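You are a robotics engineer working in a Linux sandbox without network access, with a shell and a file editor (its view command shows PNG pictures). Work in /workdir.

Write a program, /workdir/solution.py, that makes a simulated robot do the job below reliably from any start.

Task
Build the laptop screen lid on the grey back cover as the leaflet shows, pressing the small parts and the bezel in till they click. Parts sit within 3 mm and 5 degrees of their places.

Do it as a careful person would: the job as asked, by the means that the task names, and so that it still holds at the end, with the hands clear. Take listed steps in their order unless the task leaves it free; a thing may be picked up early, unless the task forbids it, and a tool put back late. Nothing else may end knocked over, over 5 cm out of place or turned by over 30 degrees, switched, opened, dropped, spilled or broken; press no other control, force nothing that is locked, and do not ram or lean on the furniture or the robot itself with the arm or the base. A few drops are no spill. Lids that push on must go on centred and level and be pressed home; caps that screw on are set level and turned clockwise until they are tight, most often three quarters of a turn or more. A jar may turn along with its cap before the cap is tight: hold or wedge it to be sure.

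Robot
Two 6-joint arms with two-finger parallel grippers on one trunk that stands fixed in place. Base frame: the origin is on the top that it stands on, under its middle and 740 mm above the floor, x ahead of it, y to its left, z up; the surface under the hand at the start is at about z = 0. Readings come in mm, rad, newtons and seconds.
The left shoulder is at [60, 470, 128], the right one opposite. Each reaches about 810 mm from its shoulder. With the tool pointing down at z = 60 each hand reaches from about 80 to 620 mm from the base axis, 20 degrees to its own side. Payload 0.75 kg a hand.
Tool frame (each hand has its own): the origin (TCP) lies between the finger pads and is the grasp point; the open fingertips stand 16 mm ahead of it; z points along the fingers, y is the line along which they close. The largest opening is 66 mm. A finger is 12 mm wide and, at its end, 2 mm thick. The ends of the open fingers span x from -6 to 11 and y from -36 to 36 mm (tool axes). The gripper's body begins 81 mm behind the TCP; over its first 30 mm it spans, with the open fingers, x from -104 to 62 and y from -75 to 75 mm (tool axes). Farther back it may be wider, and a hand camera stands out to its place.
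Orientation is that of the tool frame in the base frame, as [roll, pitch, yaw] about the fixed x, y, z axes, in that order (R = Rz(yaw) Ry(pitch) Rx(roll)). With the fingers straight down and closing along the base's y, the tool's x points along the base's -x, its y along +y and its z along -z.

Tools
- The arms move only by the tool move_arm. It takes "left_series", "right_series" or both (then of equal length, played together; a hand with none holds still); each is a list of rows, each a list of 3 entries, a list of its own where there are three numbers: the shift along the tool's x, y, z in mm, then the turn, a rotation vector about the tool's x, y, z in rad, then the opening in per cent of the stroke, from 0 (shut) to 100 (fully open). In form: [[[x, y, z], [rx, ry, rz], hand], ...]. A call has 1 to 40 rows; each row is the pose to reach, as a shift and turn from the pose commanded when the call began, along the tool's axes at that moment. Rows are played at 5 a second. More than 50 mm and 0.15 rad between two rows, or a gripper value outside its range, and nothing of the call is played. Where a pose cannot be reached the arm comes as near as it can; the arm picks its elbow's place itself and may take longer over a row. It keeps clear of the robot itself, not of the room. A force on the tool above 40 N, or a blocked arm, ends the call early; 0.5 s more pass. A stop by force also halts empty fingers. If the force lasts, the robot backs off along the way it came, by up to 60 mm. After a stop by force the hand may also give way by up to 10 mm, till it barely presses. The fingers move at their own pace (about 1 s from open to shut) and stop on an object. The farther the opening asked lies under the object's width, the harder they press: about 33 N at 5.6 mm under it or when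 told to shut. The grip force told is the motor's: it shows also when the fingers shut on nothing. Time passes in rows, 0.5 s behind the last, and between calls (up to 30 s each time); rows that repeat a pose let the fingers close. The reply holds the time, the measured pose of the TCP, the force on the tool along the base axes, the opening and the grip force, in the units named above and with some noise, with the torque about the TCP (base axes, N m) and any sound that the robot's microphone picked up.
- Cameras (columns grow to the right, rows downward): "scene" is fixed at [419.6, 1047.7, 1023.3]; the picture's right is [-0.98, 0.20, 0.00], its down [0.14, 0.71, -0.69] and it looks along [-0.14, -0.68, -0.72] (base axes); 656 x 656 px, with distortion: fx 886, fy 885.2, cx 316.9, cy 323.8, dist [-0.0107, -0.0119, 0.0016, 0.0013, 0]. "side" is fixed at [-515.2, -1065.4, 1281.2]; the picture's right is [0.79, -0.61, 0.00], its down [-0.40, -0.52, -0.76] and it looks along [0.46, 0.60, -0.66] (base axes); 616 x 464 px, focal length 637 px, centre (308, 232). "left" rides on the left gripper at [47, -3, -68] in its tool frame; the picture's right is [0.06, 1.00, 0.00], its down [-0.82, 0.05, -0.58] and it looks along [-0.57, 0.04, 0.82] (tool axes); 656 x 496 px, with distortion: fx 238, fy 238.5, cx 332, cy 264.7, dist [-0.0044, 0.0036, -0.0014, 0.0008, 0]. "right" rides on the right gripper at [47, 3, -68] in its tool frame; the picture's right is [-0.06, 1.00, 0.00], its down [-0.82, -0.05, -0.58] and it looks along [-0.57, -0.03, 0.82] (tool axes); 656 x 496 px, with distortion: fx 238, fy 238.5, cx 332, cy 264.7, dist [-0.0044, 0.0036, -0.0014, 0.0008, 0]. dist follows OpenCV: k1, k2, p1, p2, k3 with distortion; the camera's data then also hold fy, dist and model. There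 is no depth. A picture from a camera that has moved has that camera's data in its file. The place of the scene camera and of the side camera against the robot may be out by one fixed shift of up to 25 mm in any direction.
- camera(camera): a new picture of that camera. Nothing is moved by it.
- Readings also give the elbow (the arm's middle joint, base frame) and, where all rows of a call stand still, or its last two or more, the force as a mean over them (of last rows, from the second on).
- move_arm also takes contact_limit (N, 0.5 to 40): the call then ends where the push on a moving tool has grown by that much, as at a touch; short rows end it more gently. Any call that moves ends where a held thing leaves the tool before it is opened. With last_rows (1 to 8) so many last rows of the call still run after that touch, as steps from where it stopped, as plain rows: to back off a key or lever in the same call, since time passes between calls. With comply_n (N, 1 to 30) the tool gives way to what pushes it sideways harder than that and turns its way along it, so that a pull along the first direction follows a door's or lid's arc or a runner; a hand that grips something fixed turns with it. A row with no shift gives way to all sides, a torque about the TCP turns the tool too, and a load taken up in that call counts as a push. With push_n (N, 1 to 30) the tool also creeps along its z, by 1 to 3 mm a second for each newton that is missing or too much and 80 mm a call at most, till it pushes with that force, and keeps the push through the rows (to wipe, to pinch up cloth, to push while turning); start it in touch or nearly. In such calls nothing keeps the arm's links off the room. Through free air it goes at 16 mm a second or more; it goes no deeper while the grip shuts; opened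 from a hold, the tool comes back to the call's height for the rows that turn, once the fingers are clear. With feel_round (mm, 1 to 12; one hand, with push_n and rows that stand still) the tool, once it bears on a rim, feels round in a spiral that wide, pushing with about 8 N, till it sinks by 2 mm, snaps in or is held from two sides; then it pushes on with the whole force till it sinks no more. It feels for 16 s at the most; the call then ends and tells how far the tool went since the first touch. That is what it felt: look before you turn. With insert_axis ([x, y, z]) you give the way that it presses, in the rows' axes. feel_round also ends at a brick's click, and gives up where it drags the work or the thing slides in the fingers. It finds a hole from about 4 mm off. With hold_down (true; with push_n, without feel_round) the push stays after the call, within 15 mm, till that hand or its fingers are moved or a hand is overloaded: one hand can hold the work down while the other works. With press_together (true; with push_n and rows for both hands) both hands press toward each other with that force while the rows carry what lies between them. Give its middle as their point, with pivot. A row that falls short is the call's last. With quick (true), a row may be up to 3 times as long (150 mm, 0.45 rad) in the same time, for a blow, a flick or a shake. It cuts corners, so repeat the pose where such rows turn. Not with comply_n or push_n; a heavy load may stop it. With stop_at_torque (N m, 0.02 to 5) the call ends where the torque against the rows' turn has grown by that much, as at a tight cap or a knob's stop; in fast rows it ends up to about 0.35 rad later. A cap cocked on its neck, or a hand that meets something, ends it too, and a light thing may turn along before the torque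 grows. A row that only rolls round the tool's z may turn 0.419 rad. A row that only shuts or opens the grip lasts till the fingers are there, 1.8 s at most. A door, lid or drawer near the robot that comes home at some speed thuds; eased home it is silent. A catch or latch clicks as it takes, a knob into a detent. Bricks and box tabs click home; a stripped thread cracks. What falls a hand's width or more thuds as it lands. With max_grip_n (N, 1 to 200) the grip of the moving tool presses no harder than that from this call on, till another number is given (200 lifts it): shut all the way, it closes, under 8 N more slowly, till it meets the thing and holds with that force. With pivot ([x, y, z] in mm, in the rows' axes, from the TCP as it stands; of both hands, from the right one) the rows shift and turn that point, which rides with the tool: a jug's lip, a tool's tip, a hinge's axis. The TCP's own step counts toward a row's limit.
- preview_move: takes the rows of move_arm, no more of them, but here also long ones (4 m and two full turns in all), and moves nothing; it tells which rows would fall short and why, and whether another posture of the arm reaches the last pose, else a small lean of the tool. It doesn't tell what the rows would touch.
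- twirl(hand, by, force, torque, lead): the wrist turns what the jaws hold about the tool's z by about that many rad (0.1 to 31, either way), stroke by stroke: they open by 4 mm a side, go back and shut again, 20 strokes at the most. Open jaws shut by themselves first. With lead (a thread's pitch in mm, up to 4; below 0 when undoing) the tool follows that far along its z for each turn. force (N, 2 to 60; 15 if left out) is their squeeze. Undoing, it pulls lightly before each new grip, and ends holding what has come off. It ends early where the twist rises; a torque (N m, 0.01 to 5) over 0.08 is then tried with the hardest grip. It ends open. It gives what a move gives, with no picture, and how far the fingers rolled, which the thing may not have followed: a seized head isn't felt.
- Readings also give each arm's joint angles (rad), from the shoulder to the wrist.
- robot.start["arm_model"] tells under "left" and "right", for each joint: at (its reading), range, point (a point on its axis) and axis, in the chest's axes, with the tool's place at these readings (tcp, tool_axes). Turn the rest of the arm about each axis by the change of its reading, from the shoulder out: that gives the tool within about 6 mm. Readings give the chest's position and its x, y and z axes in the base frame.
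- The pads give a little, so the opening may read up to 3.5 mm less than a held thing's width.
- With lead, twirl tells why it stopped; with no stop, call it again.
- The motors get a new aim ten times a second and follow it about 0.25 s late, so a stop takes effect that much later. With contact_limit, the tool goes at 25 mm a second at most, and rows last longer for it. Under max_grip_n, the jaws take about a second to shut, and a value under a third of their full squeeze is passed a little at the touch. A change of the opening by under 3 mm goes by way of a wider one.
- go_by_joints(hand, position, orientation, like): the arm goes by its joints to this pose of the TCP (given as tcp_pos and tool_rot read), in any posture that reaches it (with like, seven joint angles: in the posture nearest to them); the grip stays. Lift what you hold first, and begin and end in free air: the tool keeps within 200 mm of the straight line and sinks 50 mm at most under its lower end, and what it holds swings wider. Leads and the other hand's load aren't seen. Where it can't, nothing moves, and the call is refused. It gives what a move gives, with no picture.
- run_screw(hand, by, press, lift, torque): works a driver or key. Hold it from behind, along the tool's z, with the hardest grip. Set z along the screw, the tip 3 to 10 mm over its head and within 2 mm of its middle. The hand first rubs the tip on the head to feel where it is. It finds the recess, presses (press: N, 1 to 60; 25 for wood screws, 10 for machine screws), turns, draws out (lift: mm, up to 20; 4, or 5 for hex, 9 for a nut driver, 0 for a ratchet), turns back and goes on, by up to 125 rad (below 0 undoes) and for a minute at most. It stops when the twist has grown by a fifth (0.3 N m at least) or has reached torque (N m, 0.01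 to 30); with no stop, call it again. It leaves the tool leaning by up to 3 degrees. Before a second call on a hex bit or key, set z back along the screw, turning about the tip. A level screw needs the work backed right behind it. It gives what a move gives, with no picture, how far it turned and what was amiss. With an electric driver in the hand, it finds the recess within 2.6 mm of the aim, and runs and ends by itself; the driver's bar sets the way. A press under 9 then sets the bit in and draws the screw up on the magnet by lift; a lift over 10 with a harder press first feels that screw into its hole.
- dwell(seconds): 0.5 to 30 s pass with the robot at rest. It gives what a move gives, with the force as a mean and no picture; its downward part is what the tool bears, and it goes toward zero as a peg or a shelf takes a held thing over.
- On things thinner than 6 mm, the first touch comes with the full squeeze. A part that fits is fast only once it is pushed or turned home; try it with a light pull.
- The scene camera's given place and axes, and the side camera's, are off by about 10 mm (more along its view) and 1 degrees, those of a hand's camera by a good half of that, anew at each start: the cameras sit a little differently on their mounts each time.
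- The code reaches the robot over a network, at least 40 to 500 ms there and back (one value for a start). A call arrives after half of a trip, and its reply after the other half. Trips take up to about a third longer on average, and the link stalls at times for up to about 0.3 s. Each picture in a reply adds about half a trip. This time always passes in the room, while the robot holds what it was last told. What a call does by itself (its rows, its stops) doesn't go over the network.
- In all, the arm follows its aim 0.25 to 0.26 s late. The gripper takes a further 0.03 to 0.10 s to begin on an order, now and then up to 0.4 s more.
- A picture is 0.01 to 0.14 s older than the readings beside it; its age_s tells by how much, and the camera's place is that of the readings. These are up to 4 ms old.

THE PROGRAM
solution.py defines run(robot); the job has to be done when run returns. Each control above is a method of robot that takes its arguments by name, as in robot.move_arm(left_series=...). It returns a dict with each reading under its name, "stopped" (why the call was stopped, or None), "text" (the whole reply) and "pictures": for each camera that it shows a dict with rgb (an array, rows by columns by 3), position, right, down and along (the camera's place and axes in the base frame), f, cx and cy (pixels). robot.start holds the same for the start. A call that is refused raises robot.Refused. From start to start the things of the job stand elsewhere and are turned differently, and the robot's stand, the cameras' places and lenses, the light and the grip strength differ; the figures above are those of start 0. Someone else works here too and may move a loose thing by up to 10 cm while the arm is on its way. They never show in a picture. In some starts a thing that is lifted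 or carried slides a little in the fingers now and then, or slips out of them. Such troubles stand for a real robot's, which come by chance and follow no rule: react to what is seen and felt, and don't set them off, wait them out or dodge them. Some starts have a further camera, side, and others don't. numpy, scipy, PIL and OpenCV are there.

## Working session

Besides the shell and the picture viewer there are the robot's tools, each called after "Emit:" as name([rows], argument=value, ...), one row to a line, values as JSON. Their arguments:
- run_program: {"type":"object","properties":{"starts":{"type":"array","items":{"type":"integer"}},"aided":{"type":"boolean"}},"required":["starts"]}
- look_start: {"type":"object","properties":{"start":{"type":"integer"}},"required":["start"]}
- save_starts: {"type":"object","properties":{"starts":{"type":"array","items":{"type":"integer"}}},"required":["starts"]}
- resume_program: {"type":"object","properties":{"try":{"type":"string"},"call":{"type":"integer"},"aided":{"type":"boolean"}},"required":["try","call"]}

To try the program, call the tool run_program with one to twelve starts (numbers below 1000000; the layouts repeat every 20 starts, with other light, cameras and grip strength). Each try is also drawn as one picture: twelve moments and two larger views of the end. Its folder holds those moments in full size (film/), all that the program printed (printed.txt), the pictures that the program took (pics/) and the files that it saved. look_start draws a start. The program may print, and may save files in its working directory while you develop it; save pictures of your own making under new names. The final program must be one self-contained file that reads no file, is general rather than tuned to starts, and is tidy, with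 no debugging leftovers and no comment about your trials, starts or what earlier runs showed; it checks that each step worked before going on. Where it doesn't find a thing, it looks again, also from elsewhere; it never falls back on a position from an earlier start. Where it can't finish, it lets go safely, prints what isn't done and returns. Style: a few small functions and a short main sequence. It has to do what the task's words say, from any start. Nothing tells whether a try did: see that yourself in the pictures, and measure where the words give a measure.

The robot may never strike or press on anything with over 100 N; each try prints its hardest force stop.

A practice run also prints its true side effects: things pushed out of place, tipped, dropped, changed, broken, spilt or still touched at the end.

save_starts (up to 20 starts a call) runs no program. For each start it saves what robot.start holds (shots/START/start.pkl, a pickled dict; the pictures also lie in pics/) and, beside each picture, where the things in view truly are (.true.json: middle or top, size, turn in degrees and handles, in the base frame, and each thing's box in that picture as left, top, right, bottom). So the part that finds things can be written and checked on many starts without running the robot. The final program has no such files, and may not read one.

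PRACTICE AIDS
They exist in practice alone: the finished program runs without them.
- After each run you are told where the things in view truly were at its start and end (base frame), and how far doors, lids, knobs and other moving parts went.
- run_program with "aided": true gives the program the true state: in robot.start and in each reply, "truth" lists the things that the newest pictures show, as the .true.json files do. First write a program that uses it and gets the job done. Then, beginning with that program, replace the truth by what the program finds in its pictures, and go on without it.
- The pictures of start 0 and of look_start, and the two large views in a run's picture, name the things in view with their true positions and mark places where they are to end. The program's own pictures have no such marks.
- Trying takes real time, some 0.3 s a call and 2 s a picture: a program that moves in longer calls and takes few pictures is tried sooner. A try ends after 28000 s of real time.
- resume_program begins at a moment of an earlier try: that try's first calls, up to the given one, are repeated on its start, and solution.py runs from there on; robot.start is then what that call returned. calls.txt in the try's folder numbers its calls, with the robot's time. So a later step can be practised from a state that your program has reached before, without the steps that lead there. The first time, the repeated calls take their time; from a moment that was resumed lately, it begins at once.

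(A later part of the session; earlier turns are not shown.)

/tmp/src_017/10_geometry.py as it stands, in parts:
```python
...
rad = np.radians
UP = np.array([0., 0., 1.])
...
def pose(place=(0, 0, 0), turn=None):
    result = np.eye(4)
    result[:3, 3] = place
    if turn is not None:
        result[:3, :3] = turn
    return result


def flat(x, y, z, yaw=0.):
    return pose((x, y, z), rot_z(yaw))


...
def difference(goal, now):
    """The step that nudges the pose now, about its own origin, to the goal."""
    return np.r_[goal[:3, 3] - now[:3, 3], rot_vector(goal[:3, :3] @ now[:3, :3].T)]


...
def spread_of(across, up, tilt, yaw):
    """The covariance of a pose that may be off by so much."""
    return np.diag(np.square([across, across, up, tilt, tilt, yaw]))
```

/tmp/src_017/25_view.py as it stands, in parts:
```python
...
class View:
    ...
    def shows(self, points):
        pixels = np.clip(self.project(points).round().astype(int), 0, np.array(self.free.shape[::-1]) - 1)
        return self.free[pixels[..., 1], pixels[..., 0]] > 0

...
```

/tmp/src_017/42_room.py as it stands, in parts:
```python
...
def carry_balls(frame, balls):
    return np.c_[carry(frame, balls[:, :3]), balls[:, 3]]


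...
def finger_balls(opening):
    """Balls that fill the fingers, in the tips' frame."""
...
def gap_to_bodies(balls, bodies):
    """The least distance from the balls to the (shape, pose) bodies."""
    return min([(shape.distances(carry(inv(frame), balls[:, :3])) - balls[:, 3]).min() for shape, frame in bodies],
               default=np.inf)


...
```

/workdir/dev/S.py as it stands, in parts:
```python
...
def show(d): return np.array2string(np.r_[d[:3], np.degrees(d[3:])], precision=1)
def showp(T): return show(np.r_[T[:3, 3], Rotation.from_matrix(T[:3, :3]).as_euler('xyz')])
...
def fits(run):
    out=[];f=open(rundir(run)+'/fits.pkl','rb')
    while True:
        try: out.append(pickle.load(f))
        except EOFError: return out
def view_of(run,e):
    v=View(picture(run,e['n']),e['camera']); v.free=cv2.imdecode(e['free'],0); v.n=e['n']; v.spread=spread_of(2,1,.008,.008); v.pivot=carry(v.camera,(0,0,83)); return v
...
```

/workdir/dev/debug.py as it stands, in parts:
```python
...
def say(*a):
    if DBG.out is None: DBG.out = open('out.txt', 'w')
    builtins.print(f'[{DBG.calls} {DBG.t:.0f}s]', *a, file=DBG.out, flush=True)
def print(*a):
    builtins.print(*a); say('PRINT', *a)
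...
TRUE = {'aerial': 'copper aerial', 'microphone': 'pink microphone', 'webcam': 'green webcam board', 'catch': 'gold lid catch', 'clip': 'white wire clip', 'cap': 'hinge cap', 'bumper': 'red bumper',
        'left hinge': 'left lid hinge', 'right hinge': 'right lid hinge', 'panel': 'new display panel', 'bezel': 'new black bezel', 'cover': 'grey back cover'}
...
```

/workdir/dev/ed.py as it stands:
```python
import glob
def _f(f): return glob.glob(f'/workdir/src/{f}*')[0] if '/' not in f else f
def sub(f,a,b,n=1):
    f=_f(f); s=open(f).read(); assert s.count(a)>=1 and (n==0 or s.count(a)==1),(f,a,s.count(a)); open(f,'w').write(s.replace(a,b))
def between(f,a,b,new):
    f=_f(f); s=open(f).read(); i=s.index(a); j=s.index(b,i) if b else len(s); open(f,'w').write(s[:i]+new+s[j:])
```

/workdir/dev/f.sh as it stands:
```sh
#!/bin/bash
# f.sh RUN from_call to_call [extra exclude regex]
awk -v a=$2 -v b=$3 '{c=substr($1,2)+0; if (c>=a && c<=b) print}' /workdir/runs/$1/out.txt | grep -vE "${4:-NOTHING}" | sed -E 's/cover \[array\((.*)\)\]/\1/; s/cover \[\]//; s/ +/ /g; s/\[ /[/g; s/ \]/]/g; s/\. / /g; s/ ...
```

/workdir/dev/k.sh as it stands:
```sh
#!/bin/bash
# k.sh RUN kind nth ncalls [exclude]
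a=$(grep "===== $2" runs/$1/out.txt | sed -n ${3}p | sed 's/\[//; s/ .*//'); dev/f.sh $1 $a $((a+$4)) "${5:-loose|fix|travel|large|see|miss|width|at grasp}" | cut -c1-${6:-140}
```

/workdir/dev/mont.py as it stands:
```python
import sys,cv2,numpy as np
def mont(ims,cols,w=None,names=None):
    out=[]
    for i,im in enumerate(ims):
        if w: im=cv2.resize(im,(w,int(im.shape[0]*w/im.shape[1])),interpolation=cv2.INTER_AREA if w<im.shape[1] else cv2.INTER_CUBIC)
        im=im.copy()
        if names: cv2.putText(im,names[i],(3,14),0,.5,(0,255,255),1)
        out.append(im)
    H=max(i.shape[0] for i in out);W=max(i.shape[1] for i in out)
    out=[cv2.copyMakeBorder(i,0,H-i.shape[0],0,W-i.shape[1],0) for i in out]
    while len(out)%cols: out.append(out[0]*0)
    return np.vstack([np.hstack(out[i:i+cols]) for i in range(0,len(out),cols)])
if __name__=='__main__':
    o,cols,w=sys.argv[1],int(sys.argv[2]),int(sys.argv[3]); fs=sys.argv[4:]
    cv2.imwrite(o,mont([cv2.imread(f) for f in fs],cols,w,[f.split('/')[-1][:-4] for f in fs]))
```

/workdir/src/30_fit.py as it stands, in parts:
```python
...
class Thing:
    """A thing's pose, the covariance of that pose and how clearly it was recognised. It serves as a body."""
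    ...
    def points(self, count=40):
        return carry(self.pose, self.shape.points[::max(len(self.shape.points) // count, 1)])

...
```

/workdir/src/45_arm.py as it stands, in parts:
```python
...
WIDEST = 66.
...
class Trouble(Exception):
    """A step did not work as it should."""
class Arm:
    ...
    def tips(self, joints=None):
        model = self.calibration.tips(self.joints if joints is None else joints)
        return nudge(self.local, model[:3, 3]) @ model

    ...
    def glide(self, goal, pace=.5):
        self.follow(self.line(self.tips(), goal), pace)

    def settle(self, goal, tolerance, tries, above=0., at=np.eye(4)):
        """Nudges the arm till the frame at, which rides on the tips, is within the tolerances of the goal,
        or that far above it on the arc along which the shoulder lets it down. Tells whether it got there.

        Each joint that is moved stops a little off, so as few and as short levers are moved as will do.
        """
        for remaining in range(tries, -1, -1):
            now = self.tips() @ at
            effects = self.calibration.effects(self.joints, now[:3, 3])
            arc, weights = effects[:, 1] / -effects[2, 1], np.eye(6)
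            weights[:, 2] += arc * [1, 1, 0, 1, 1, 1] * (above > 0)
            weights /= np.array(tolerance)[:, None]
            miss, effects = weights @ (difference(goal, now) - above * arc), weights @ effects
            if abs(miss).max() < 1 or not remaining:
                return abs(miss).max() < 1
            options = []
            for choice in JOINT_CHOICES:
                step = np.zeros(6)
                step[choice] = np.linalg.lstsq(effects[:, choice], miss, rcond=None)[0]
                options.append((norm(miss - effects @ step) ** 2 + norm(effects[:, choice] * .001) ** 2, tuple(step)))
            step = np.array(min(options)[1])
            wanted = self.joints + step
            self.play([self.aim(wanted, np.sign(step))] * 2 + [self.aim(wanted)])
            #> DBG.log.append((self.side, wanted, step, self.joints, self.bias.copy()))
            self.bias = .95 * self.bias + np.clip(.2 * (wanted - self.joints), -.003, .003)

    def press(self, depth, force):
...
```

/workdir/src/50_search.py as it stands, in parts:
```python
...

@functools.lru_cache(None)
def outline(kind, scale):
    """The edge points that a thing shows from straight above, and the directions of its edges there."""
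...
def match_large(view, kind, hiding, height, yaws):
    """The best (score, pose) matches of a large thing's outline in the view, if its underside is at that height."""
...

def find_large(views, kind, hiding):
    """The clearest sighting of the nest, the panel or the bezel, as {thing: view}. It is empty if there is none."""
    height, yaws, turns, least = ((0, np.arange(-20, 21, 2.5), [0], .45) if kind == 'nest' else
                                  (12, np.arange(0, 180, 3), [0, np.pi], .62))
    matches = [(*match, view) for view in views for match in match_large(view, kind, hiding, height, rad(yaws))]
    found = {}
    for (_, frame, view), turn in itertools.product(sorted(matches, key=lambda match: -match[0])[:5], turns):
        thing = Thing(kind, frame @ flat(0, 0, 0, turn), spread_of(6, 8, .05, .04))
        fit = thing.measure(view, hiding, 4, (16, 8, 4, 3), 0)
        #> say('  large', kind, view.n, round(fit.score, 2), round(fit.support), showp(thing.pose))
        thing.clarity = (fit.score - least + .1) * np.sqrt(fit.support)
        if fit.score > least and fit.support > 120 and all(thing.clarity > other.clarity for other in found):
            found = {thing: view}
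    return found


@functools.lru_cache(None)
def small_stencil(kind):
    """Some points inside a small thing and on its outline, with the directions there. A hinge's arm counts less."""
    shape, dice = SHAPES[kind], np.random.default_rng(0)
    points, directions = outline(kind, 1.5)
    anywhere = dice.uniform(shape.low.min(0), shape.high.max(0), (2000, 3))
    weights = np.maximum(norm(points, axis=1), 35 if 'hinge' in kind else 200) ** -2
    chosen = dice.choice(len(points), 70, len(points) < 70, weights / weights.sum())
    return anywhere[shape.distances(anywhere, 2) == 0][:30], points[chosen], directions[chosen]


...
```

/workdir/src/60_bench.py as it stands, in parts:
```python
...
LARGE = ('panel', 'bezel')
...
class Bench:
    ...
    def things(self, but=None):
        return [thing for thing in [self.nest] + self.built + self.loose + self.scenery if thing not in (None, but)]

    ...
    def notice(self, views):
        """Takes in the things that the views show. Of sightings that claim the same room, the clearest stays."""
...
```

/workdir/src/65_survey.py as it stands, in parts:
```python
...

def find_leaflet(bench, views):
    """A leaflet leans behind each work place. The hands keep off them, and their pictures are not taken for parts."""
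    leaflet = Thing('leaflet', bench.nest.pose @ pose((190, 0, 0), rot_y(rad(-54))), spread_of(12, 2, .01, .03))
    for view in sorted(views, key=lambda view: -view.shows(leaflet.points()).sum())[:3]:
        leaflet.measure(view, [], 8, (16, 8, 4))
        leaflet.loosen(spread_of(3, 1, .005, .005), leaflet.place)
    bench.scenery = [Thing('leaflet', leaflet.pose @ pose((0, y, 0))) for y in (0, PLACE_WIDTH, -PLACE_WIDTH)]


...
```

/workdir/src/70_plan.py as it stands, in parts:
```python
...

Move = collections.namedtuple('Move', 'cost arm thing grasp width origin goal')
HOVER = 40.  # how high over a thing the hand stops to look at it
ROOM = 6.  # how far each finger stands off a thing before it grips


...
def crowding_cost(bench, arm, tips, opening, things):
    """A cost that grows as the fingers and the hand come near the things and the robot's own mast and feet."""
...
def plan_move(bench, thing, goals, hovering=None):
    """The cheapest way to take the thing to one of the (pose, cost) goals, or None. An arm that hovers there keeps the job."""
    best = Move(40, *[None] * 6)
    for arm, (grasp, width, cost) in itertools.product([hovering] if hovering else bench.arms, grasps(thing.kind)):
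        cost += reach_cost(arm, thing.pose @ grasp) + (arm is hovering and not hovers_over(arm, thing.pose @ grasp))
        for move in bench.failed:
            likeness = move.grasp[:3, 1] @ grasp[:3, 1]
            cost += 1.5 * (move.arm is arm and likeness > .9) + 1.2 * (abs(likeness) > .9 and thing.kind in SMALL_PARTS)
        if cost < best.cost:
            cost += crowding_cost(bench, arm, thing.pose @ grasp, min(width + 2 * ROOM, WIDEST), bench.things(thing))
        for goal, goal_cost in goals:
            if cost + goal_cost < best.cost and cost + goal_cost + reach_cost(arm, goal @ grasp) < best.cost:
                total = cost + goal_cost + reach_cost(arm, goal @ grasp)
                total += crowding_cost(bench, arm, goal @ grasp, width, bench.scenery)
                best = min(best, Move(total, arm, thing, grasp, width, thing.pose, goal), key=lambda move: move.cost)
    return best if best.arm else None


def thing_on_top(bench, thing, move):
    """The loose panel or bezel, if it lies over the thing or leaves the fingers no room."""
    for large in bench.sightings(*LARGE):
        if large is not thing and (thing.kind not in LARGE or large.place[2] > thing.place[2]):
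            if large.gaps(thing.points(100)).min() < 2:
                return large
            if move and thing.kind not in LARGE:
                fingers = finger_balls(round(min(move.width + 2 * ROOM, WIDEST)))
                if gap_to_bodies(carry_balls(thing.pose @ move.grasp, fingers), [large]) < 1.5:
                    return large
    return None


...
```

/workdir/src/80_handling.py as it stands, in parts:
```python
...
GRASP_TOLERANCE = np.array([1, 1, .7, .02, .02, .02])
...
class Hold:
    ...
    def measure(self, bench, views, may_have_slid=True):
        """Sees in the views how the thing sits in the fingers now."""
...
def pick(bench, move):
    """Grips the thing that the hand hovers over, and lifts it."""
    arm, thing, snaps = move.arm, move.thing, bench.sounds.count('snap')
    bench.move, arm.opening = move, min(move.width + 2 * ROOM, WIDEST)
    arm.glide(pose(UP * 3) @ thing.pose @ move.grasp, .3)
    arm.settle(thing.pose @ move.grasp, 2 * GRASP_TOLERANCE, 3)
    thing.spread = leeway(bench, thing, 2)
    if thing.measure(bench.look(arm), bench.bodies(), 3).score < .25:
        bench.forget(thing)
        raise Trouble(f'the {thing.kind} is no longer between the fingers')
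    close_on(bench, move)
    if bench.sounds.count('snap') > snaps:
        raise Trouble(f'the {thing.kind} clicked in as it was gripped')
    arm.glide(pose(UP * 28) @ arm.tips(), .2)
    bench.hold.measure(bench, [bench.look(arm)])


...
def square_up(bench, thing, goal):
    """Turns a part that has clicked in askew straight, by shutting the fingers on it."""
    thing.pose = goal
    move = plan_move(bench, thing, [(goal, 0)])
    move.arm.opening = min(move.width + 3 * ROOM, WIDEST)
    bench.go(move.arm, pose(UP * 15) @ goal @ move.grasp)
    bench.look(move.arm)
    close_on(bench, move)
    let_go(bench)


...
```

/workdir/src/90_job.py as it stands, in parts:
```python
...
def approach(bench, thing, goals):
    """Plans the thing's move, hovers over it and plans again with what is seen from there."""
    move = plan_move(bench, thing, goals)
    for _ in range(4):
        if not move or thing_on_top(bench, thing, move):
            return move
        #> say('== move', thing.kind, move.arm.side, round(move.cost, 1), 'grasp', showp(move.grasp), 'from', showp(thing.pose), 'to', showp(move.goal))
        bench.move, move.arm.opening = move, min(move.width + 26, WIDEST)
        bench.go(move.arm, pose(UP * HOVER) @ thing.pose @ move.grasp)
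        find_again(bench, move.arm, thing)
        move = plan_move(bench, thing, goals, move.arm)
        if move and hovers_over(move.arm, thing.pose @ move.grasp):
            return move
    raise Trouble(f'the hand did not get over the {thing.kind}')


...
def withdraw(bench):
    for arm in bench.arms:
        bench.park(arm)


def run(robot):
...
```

```bash
cd /workdir && python3 - <<'E'
import sys; sys.path.insert(0,'dev')
from ed import *
sub('45',"            self.bias = .95 * self.bias + np.clip(.2 * (wanted - self.joints), -.003, .003)\n",
"            self.bias = np.clip(.95 * self.bias + np.clip(.2 * (wanted - self.joints), -.003, .003), -.008, .008)\n")
sub('80',"""    for arm in bench.arms:
        if arm.tips()[2, 3] < 40:
""","""    for arm in bench.arms:
        arm.bias = np.zeros(6)
        if arm.tips()[2, 3] < 40:
""")
# narrower opening where it is crowded
sub('70',"Move = collections.namedtuple('Move', 'cost arm thing grasp width origin goal')","Move = collections.namedtuple('Move', 'cost arm thing grasp width opening origin goal')")
sub('70',"ROOM = 6.  # how far each finger stands off a thing before it grips\n","ROOMS = ((6, 0), (4, 1.5))  # how far each finger may stand off a thing before it grips, and the cost of that\n")
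sub('70',"Move(40, *[None] * 6)","Move(40, *[None] * 7)")
sub('70',"""        if cost < best.cost:
            cost += crowding_cost(bench, arm, thing.pose @ grasp, min(width + 2 * ROOM, WIDEST), bench.things(thing))
        for goal, goal_cost in goals:
""","""        if cost >= best.cost:
            continue
        cost, opening = min((cost + extra + crowding_cost(bench, arm, thing.pose @ grasp, width + 2 * room, bench.things(thing)),
                             width + 2 * room) for room, extra in ROOMS)
        for goal, goal_cost in goals:
""")
sub('70',"Move(total, arm, thing, grasp, width, thing.pose, goal)","Move(total, arm, thing, grasp, width, opening, thing.pose, goal)")
sub('70',"""                fingers = finger_balls(round(min(move.width + 2 * ROOM, WIDEST)))
                if gap_to_bodies(carry_balls(thing.pose @ move.grasp, fingers), [large]) < 1.5:
""","""                if gap_to_bodies(carry_balls(thing.pose @ move.grasp, finger_balls(move.opening)), [large]) < 2:
""")
sub('80',"""    bench.move, arm.opening = move, min(move.width + 2 * ROOM, WIDEST)
    arm.glide(pose(UP * 3) @ thing.pose @ move.grasp, .3)
    arm.settle(thing.pose @ move.grasp, 2 * GRASP_TOLERANCE, 3)
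""","""    bench.move, arm.opening, tips = move, move.opening, thing.pose @ move.grasp
    arm.glide(pose(UP * 3) @ tips, .3)
    arm.settle(tips, 2 * GRASP_TOLERANCE, 3)
    if arm.tips()[2, 3] > tips[2, 3] + 4:
        raise Trouble(f'the fingers met something over the {thing.kind}')
""")
sub('80',"min(move.width + 3 * ROOM, WIDEST)","move.opening + 6")
sub('90',"min(move.width + 26, WIDEST)","move.width + 26")
between('50',"def find_large","@functools.lru_cache(None)\ndef small_stencil",'''def find_large(views, kind, hiding):
    """The sighting of the nest, the panel or the bezel that the views bear out best, as {thing: view}, or else {}."""
    height, yaws, turns, least = ((0, np.arange(-20, 21, 2.5), [0], .45) if kind == 'nest' else
                                  (12, np.arange(0, 180, 3), [0, np.pi], .62))

    def sighting(frame, view):
        thing = Thing(kind, frame, spread_of(6, 8, .05, .04))
        fit = thing.measure(view, hiding, 4, (16, 8, 4, 3), 0)
        #> say('  large', kind, view.n, round(fit.score, 2), round(fit.support), showp(thing.pose))
        thing.clarity = (fit.score - least + .1) * np.sqrt(fit.support)
        return thing, fit.score > least and fit.support > 120

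    def evidence(thing):
        others = [view for view in views if view is not found[thing] and view.shows(thing.points()).mean() > .3]
        return thing.clarity + sum(max(sighting(thing.pose, view)[0].clarity, 0) for view in others)

    matches = [(*match, view) for view in views for match in match_large(view, kind, hiding, height, rad(yaws))]
    found = {}
    for (_, frame, view), turn in itertools.product(sorted(matches, key=lambda match: -match[0])[:5], turns):
        thing, good = sighting(frame @ flat(0, 0, 0, turn), view)
        if good:
            found[thing] = view
    return {thing: found[thing] for thing in sorted(found, key=evidence)[-1:]}


''')
sub('65',"    find_leaflet(bench, views)\n    bench.notice(views)\n","    find_leaflet(bench, views)\n    bench.loose = []\n    bench.notice(views)\n")
E
grep -n "ROOM\b" src/*.py; cat > dev/t_large.py <<'E'
from S import *
for run in sys.argv[1:]:
    F=fits(run); es=[]
    for e in F:
        if e['label']=='loose' and len(es)<18: es.append(e)
    if not es: continue
    views=[view_of(run,e) for e in es]
    scen=[Thing(k,T) for k,T in es[0]['bodies'] if k=='leaflet']
    out=run
    for kind in LARGE:
        t=time.time(); f=find_large(views,kind,scen); old=[T for k,T in es[0]['bodies'] if k==kind]
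        out+=f' | {kind} '+(''.join(f'{th.clarity:.1f} {show(difference(th.pose,old[0])).replace("  "," ") if old else "new"}' for th in f) or 'NONE')+f' {time.time()-t:.0f}s'
    print(re.sub(' +',' ',out),flush=True)
E
cd dev; R=$(ls ../runs | grep -E "^02[24]_"); (echo $R | tr ' ' '\n' | head -12 | xargs python3 t_large.py > /tmp/a.txt 2>&1 &) ; echo $R | tr ' ' '\n' | tail -12 | OMP_NUM_THREADS=1 xargs python3 t_large.py; sleep 20; cat /tmp/a.txt
```

```text
024_start100 | panel 9.4 [-0.9 -1.4 0.1 0.1 -0.1 0. ] 23s | bezel 4.1 [-0. 0.8 -1.3 -0. -0.6 0.1] 22s
024_start101 | panel 4.9 [-0.8 -1.1 1.3 -0.5 -0. -0.1] 27s | bezel 2.5 [-0.5 -0.6 -0.4 0.5 -0.1 0.3] 21s
024_start103 | panel 8.8 [-0. -0.2 0.1 0. 0.1 -0. ] 29s | bezel 3.2 [-0.8 -0. -0.3 -0. -0.7 0.2] 19s
024_start117 | panel 5.6 [ 62. -133.8 4.4 0.2 1.7 179.9] 27s | bezel 3.1 [1.8 1. 1.1 0.5 0.3 0.1] 23s
024_start87 | panel 7.8 [ 1.5 -0.4 -0.7 -0.7 -0.2 -0.2] 34s | bezel 3.1 [-0.5 -0.1 -0.3 1.1 0.1 0.3] 18s
024_start89 | panel 10.6 [-0. 0.1 -2.7 -0.3 -0.6 -0.1] 18s | bezel 4.8 [0. 0. 0. 0. 0. 0.] 15s
024_start90 | panel 9.2 [ 0.1 -1.2 1.1 0.7 0.3 0.1] 19s | bezel 3.9 [53.5 -2.2 0.9 -0.7 -0.5 -0.2] 23s
024_start92 | panel 10.6 [-0.9 -1.3 -1.7 0.4 0.2 0.4] 13s | bezel 6.1 [0. 0. 0. 0. 0. 0.] 17s
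024_start93 | panel 9.0 [ 0.4 0.5 0.6 -1.1 0.1 -0. ] 33s | bezel 3.0 [-0.4 0.3 -2.5 0.5 -1.4 -0.1] 18s
024_start95 | panel 7.4 [ 0.7 0.5 -2.8 1.3 0.3 0.1] 18s | bezel 3.6 [0. 0. 0. 0. 0. 0.] 15s
024_start96 | panel 12.0 [-0.5 -2.8 -1.4 -0.2 -0.1 -0.1] 20s | bezel 6.6 [0. 0. 0. 0. 0. 0.] 23s
024_start99 | panel 7.7 [ 0.2 -1.4 -1.5 0.2 -0. -0.1] 24s | bezel 5.6 [ 1.1 1.4 0.3 0.5 -0.2 0.1] 26s
022_start80 | panel 8.3 [ 0.2 0. -0.1 0.4 -0.2 -0. ] 33s | bezel 3.4 [ 0.6 0.9 -0.5 0.4 -0.2 0.1] 20s
022_start81 | panel 11.1 [-0. -1.1 -2.3 0. 0.3 0. ] 31s | bezel 4.3 [0. 0. 0. 0. 0. 0.] 20s
022_start82 | panel 7.0 [ 0. -0.1 0.2 -0. 0.1 -0. ] 17s | bezel 4.7 [ 0.1 -0.2 0. 0.4 -0.5 0.2] 20s
022_start83 | panel 7.4 [ 1.7 -1.8 -0.5 0.5 0. -0.2] 37s | bezel 3.2 [-2. -0.1 0.9 0.7 -0.3 0.2] 16s
022_start84 | panel 9.0 [ 0.7 0.1 0.4 1.6 -0.4 -0.1] 20s | bezel 6.5 [-0.1 -0.7 -0.4 -0.1 -0.1 0. ] 25s
022_start85 | panel 8.5 [ 0.5 0.7 -1. 1.3 -0.1 -0.1] 15s | bezel 6.2 [0. 0. 0. 0. 0. 0.] 13s
022_start86 | panel 6.2 [ 0. -0.1 -0.2 -0.1 -0.2 -0. ] 25s | bezel 2.9 [-0.5 0.4 -0.7 0.2 -0.2 0.1] 21s
022_start88 | panel 7.8 [-0.4 -2.7 0.7 -0.1 -0.1 0.1] 15s | bezel 3.2 [-0.7 -0. -1.8 -0.1 -0.7 0.1] 18s
022_start91 | panel 7.2 [1.2 0.3 1. 1.9 0.4 0.2] 26s | bezel 3.7 [ 0.7 -0.3 0.1 0.4 -1.2 -0.3] 25s
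022_start94 | panel 7.8 [ 0.7 -0.9 -0.9 -0.1 -0.5 0.2] 30s | bezel 3.9 [0. 0. 0. 0. 0. 0.] 17s
022_start97 | panel 7.7 [-0.2 -0.6 0.6 -0.2 -0. 0. ] 21s | bezel 2.9 [ 3.1 -1.3 -0.3 0.1 -0.6 -0.1] 25s
```

```bash
cd /workdir && grep -m1 "loose \[" runs/024_start90/out.txt | grep -o "bezel[^;]*"; dev/k.sh 024_start90 bezel 1 110 "fix|see panel|travel|TEXT|loose|at grasp|width" 150 | head -60
```

```text
bezel -39,-365 4.8~54
[348] SITS panel 0.84 [0 0.4 -0.2 0.1 -0.3 -0.1]
[348] TRUE panel [3 -1 12 0 0 0] tilt 0 [12.0, 34.0] est-true [0 1.4 -0.2] [1., -1]
[348] ===== bezel
[348] == move bezel right 0.5 grasp [-86 0.5 6.7 0 10 -90] from [311.4 -320.8 12.2 -0.5 0 87.5] to [367 42 9.1 0 0 -2.4]
[351] see bezel 351 0.76/206 [-3 -0.3 -0.5 0 0.8 -0.1] [-43.2 -365.2 11.7 0.3 0 89.9]
[351] see bezel 351 0.77/207 [0.2 -0 0 -0 0.1 -0] [-43 -365.2 11.7 0.4 0 89.9]
[354] see bezel 354 0.71/155 [-2.2 0.2 -0 -0 0.3 0.1] [-45.2 -365.2 11.7 0.7 0.1 90]
[358] see bezel 358 0.66/120 [-0.3 0 -0.3 -0.2 0.2 -0.1] [-45.7 -364.8 40.2 1 0.3 89.9]
[358] TRUE bezel [15 -364 41 0 0 90] tilt 0 [41.0, 50.0] est-true [-60.7 -0.8 -0.8] 
[360] side view 90 15 True 70
[363] see bezel 362 0.49/88 [-0.3 0.4 -2.6 1 1.5 -0.1] [-2.4 2 31.1 0.8 1.5 0.2]
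[363] see bezel 363 0.23/67 [-0.5 0.5 -0.6 0 0.8 0.4] [-2.4 2 31.1 0.8 1.5 0.2]
[363] see bezel 362 0.63/117 [-0.3 -4.2 -2.4 -0.9 1.2 0] [-2.2 -2.6 31.2 -1.1 1.2 0.3]
[363] see bezel 363 0.29/109 [-0.5 -2.6 -3.2 0 1.6 -0.2] [-2.2 -2.6 31.2 -1.1 1.2 0.3]
[363] TRUE bezel [0 -61 33 0 0 0] tilt 1 [33.0, 47.0] est-true [-2.4 63 -1.9] [1., -1]
[372] see bezel 371 0.48/85 [0.1 -0.4 4.8 2.1 -3.4 0.1] [0.8 0.2 21.8 2.2 -4.2 0.1]
[372] see bezel 372 0.38/147 [0.7 -0.2 2.5 -0.2 -1.7 -0.3] [0.8 0.2 21.8 2.2 -4.2 0.1]
[372] TRUE bezel [2 -61 6 0 0 0] tilt 7 [6.0, 51.0] est-true [-1.2 61.2 15.8] [1., 0]
[372] miss [-0.8 -0.2 -10.7 -2 4.3 -0.2]
[377] see bezel 376 0.43/99 [0.2 -0.5 5.1 2.2 -3.5 0] [1.1 0.7 23.1 2.7 -3.9 -0.1]
[377] see bezel 377 0.36/141 [0.8 1.1 1.3 -0.5 -1.3 -0.4] [1.1 0.7 23.1 2.7 -3.9 -0.1]
[377] TRUE bezel [2 -59 5 0 0 0] tilt 5 [5.0, 46.0] est-true [-0.9 59.7 18.1] [1., 0]
[377] miss [-1.1 -0.7 -12 -2.5 4 -0]
[384] see bezel 383 0.39/84 [0.6 -2.3 5.8 -1.3 -3.8 -0.5] [0.7 2.1 17.7 0.3 -0.3 0.1]
[384] see bezel 384 0.46/145 [-0.7 0.5 -0.7 0.4 0.8 -0.1] [-0 2.5 16.9 0.7 0.5 -0]
[384] TRUE bezel [2 -59 5 0 0 0] tilt 5 [5.0, 46.0] est-true [-2 61.5 11.9] [1., 0]
[384] miss [-0.1 -2.5 -5.8 -0.7 -0.5 0]
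[390] see bezel 389 0.42/109 [0.4 -1.6 5.7 -2.2 -3.7 -0.1] [1.6 -0.9 22.5 -1.3 -3.6 -0.1]
[390] see bezel 390 0.39/124 [-1.3 3.1 -0.4 0.3 0.8 0.4] [1.6 -0.9 22.5 -1.3 -3.6 -0.1]
[390] TRUE bezel [3 -60 5 0 0 0] tilt 5 [5.0, 47.0] est-true [-1.4 59.1 17.5] [1., 0]
[390] miss [-1.5 0.9 -11.4 1.4 3.6 0.2]
[398] see bezel 397 0.50/125 [1.1 -2.1 5 -2 -3.4 -0.6] [1.7 -0 23 -1.2 -3.3 -0.3]
[398] see bezel 398 0.38/119 [-1.2 2.4 -0.8 0.2 1.1 0.4] [1.7 -0 23 -1.2 -3.3 -0.3]
[398] TRUE bezel [2 -59 5 0 0 0] tilt 5 [5.0, 45.0] est-true [-0.3 59 18] [1., 0]
[398] miss [-1.7 0.1 -11.9 1.3 3.3 0.3]
[403] see bezel 402 0.41/109 [0.9 -0.9 3.6 1.1 -2.4 -0.6] [2 1.1 20.5 1.9 -2.9 -0.8]
[403] see bezel 403 0.29/116 [0.1 1.3 4 0.3 -1.6 0.1] [2 1.1 20.5 1.9 -2.9 -0.8]
[403] TRUE bezel [2 -58 5 0 0 0] tilt 6 [5.0, 48.0] est-true [-0 59.1 15.5] [1., 0]
[403] miss [-2 -1 -9.4 -1.8 3 0.7]
[403] PRINT the bezel could not be lined up
[407] press 0 [-2.5 -0.5 -1.8 -0.5 1.4 0] [-0.9, -0.2, 2.0] 30.6
[408] press 2 [-2.7 -0.7 -2.5 -0.6 1.6 0.1] [-1.5, 0.7, 7.7] 30.6
[412] see bezel 412 0.77/237 [4.7 -0.3 2.7 0.7 -1.6 0.5] [-43.4 -366.2 12 0.8 0 90.6]
[412] == move bezel right 1.7 grasp [-86 0 6 0 0 90] from [308.1 -322.1 12 0.8 0 88.1] to [367 42 9.1 0 0 -2.4]
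[415] see bezel 415 0.25/98 [-5.3 0.1 0.9 -0.1 0.2 0.3] [-43.4 -366.2 12 0.8 0 90.6]
[415] PRINT the bezel is not where it was seen
[417] large bezel 417 0.74 626 [361.5 -324.2 13.1 0.2 -0.7 88.5]
[417] large bezel 417 0.47 398 [360.7 -319.3 8.5 2.3 -0.1 -91.5]
[417] large bezel 417 0.57 478 [310.4 -322.9 13.2 -0.2 -0.9 88.4]
[417] large bezel 417 0.39 325 [317.7 -318.7 1.9 0.7 1.8 -91.4]
[417] == move bezel right 2.0 grasp [-86 0.5 6.7 0 10 -90] from [361.5 -324.2 13.1 0.2 -0.7 88.5] to [367 42 9.1 0 0 -2.4]
[419] see bezel 419 0.70/185 [1.4 0.7 -0.2 -0.2 0.1 -0.1] [11.4 -365.3 12.9 0.2 -0.5 90.8]
[419] see bezel 419 0.71/190 [0.4 0 0 -0 0.1 -0] [11.8 -365.3 13 0.3 -0.5 90.8]
[421] see bezel 421 0.77/170 [0.3 0.2 -0.1 -0 0.1 0] [12 -365.1 12.9 0.4 -0.5 90.8]
[425] see bezel 425 0.82/151 [0.8 0.1 0.2 0.2 0.1 -0.3] [11.6 -366 39.4 0.8 -0.7 91.1]
[425] TRUE bezel [7 -366 37 0 0 91] tilt 0 [37.0, 48.0] est-true [4.6 0 2.4] 
[427] side view 90 15 True 70
[430] see bezel 429 0.81/148 [0 -0.9 -0.4 0.1 0.1 -0.1] [-2 -1.8 30.5 -0.7 0.1 0.1]
[430] see bezel 430 0.69/208 [-0.2 1.8 -0.8 -0.1 0.7 -0.1] [-2.2 -0 29.6 -0.9 0.8 -0]
[430] TRUE bezel [0 1 25 0 0 0] tilt 2 [25.0, 44.0] est-true [-2.2 -1 4.6] [1., 0]
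```

```bash
cd /workdir && python3 - <<'E'
import glob,re,numpy as np
# first look (25 mm) scores of held large things
for f in sorted(glob.glob('runs/0[12][0-9]_*/out.txt')):
    if f<'runs/019': continue
    L=[l for l in open(f) if re.search('side view|see (panel|bezel)|TRUE (panel|bezel)|=====',l)]
    o=''
    for i,l in enumerate(L):
        if '=====' in l: kind=l.split()[-1]
        if 'side view' in l:
            j=i+1; s=[]
            while j<len(L) and 'TRUE' not in L[j]:
                if 'see '+kind in L[j]: s.append(re.search(r'([\d.]+)/',L[j])[1][1:])
                j+=1
            o+=' '+kind[0]+''.join(s)
    print(f[14:17].strip('/')+o,end='; ')
E
echo; dev/k.sh 024_start92 panel 1 130 "fix|see bezel|travel|TEXT|loose|at grasp|width|miss" 130 | head -48
```

```text
63 p.56.83 b.85.64; 64 p.76.87 b.89.69; 67 p.66.83 b.87.66; 68 p.67.84 b.78.60; 69 p.44.24.43.28 b.90.66; 70 p.68.79 b.79.61; 71; 72 p.70.73 b.76.60; 73 p.75.79 b.84.71; 75 p.89.83 b.82.74; 76 p.66.76 b.80.55; 79 p.67.86 b.84.68; 4/o; 80 p.69.80 b.93.78; 81 p.83.83 b.83.68; 82 p.67.84 b.85.53; 83 p.66.80 b.85.48; 84 p.76.75 b.76.60; 85 p.73.86 b.88.65; 86 p.74.83 b.78.65; 88 p.78.86 b.78.73 b.77.46; 91 p.73.80 b.67.72; 94 p.75.82 b.82.62; 97; 98 p.81.87 b.79.68; 97; 100 p.87.83 b.85.71; 101 p.93.79 b.79.76; 103 p.70.87 b.84.65; 117 p.53.84 b.87.58 b.74.69; 87 p.85.82 b.77.74; 89 p.26.58.35.87 b.86.66; 90 p.73.72 b.49.23.63.29 b.81.69; 92 p.76.86 b.84.61; 93 p.73.85 b.83.72; 95 p.72.61 b.61.68; 96 p.74.83 b.88.61; 99 p.63.87 b.82.60; 
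[601] TRUE clip [-88 -55 9 0 0 0] tilt 0 [9.0, 16.0] est-true [-0.6 0 0.7] [1., 0]
[601] ===== panel
[601] == move panel left 0.0 grasp [3 85.3 7 0 0 0] from [372.8 603.9 0.9 0.1 0 -89.3] to [375.1 -9.4 12 0 0 0.9]
[604] see panel 604 0.83/441 [-1 -0.5 -0.4 -0.1 -0.1 0.1] [9.3 612.9 0.5 0.2 -0.1 -90.1]
[604] see panel 604 0.83/442 [0 0 -0 -0 -0 0] [9.3 612.9 0.5 0.2 -0.1 -90.1]
[607] see panel 607 0.83/184 [-0 -0.2 0.3 0 -0.1 0.2] [9.3 612.7 0.8 0.3 -0 -89.9]
[612] see panel 612 0.63/150 [0.3 -0.2 -2.1 -0.4 -1.4 -0.1] [9.8 612.6 24.2 1.4 -0.4 -90.1]
[612] TRUE panel [10 612 21 0 0 -90] tilt 1 [21.0, 48.0] est-true [-0.2 0.6 3.2] 
[613] side view 90 15 True 57
[616] see panel 615 0.76/183 [0 0 0.3 -0.2 0 0] [-1.6 1.3 33.5 0.4 0.5 -0.1]
[616] see panel 616 0.86/321 [-0.1 -0.2 0.4 -0.1 -0.3 0] [-1.6 1.2 33.9 0.3 0.2 -0.1]
[616] TRUE panel [-1 1 32 0 0 0] tilt 1 [32.0, 57.0] est-true [-0.6 0.2 1.9] [1., 0]
[620] see panel 619 0.87/210 [0 0.1 -0.5 0.2 0.3 -0] [2.4 -0.3 20.3 -1.1 0.7 0.7]
[620] see panel 620 0.73/310 [-0 -0.2 -1.9 0.8 -0.8 -0.1] [2.3 -0.5 18.3 -0.4 -0.2 0.6]
[620] TRUE panel [4 -1 18 0 0 0] tilt 0 [18.0, 41.0] est-true [-1.7 0.5 0.3] [1., 0]
[625] see panel 624 0.82/194 [0.2 0.2 3.1 -1.4 0.6 0.2] [4.2 -0.4 22.8 -1.4 0.1 0.2]
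[625] see panel 625 0.76/318 [-0.3 0.1 -3 1.1 -1 -0.2] [3.9 -0.3 19.8 -0.4 -0.9 -0]
[625] TRUE panel [5 -1 19 0 0 0] tilt 0 [19.0, 43.0] est-true [-1.1 0.7 0.8] [1., 0]
[626] press 0 [-1.1 0.8 0.4 0.2 -0.3 0.1] [-2.5, 1.3, 1.3] 1.0
[626] TOUCH panel [-1.1 0.8 0.4 0.2 -0.3 0.1]
[627] press 3 [-1.1 0.8 -1.6 0.2 -0.3 0.1] [-0.2, 1.9, 5.4] 1.0
[633] see panel 632 0.92/447 [0.8 -0.4 0.3 -0.1 0.2 -0] [3.8 -0.4 13 -0.1 0.3 -0]
[633] see panel 633 0.85/366 [-0.7 0.9 -0.9 0.3 -0.1 -0.1] [3.1 0.5 12 0.2 0.1 -0.1]
[633] SITS panel 0.89 [0.1 0.5 0 0.2 0.1 -0.1]
[633] TRUE panel [4 0 12 0 0 0] tilt 0 [12.0, 34.0] est-true [-0.9 0.5 0] [1., 0]
[633] ===== bezel
[633] == move bezel right 0.4 grasp [-86 0.5 6.7 0 10 -90] from [387.5 -441.8 4.8 0.2 -3.6 90.6] to [372.1 -9.5 9.1 0 0 0.9]
[642] TRUE bezel [7 -432 26 0 0 90] tilt 4 [26.0, 48.0] est-true [0.8 0.1 5] 
[644] side view 90 15 True 57
[647] TRUE bezel [0 1 33 0 0 0] tilt 0 [33.0, 44.0] est-true [-1.2 -0.5 0.1] [1., 0]
[651] TRUE bezel [2 1 15 0 0 0] tilt 1 [15.0, 28.0] est-true [-0.7 0 -2.3] [1., 0]
[659] TRUE bezel [1 1 15 0 0 0] tilt 3 [15.0, 38.0] est-true [-0.9 -0.2 1.3] [1., 0]
[660] press 0 [-0.8 -0.3 -0.6 -0.3 0.6 0] [-1.3, -3.0, 1.9] 31.4
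[660] TOUCH bezel [-0.8 -0.3 -0.6 -0.3 0.6 0]
[661] press 3 [-0.6 -0.4 -1.5 -0.3 0.6 0] [-0.2, 0.0, 6.1] 31.4
[667] SITS bezel 0.75 [0.5 0.2 0.3 0.5 0.5 -0.2]
[667] TRUE bezel [1 0 11 0 0 0] tilt 0 [11.0, 19.0] est-true [-0.5 0.2 -1.6] [1., 0]
[673] poke [-86 0 18.1] 3 [-0.3 0.3 -2 -0.1 -0.4 -0] [-1.9, -4.6, 6.9]
[674] poke [-86 0 18.1] 7 [-0.2 0.4 -2.1 -0.1 -0.4 -0] [-1.7, -3.0, 14.3]
[675] poke [-86 0 18.1] 10 [-0.7 0.2 -2.3 -0.4 -0.1 -0.1] [-3.4, -6.4, 20.6]
[677] TRUE bezel [1 0 9 0 0 0] tilt 0 [9.0, 18.0] est-true [-0.5 0.2 0.4] [1., 0]
[677] ===== cap
[677] == move cap left 1.5 grasp [0 0 4.6 0 0 0] from [397.8 216.1 -0 0 0 93.2] to [259.7 100.8 12 0 0 0.9]
[680] see cap 680 0.94/50 [0 -0 0 0 0 0] [29.5 225.6 0.1 0 -0 92.2]
[683] see cap 683 0.90/64 [-0.3 0.2 0 -0 0 -0.1] [29.2 225.7 0.1 0 0 92.1]
[687] see cap 687 0.90/44 [0 -0.1 -0 -0 -0 0.1] [31.2 224.4 28.9 0 0.3 92.3]
[687] TRUE cap [31 224 29 0 0 -88] tilt 0 [29.0, 37.0] est-true [0.2 0.4 -0.1] [1., 0]
[689] see cap 689 0.55/28 [-0.1 0 -0 -0 -0 0.1] [-110.6 110.3 37.5 -0.1 -0.3 0.2]
```

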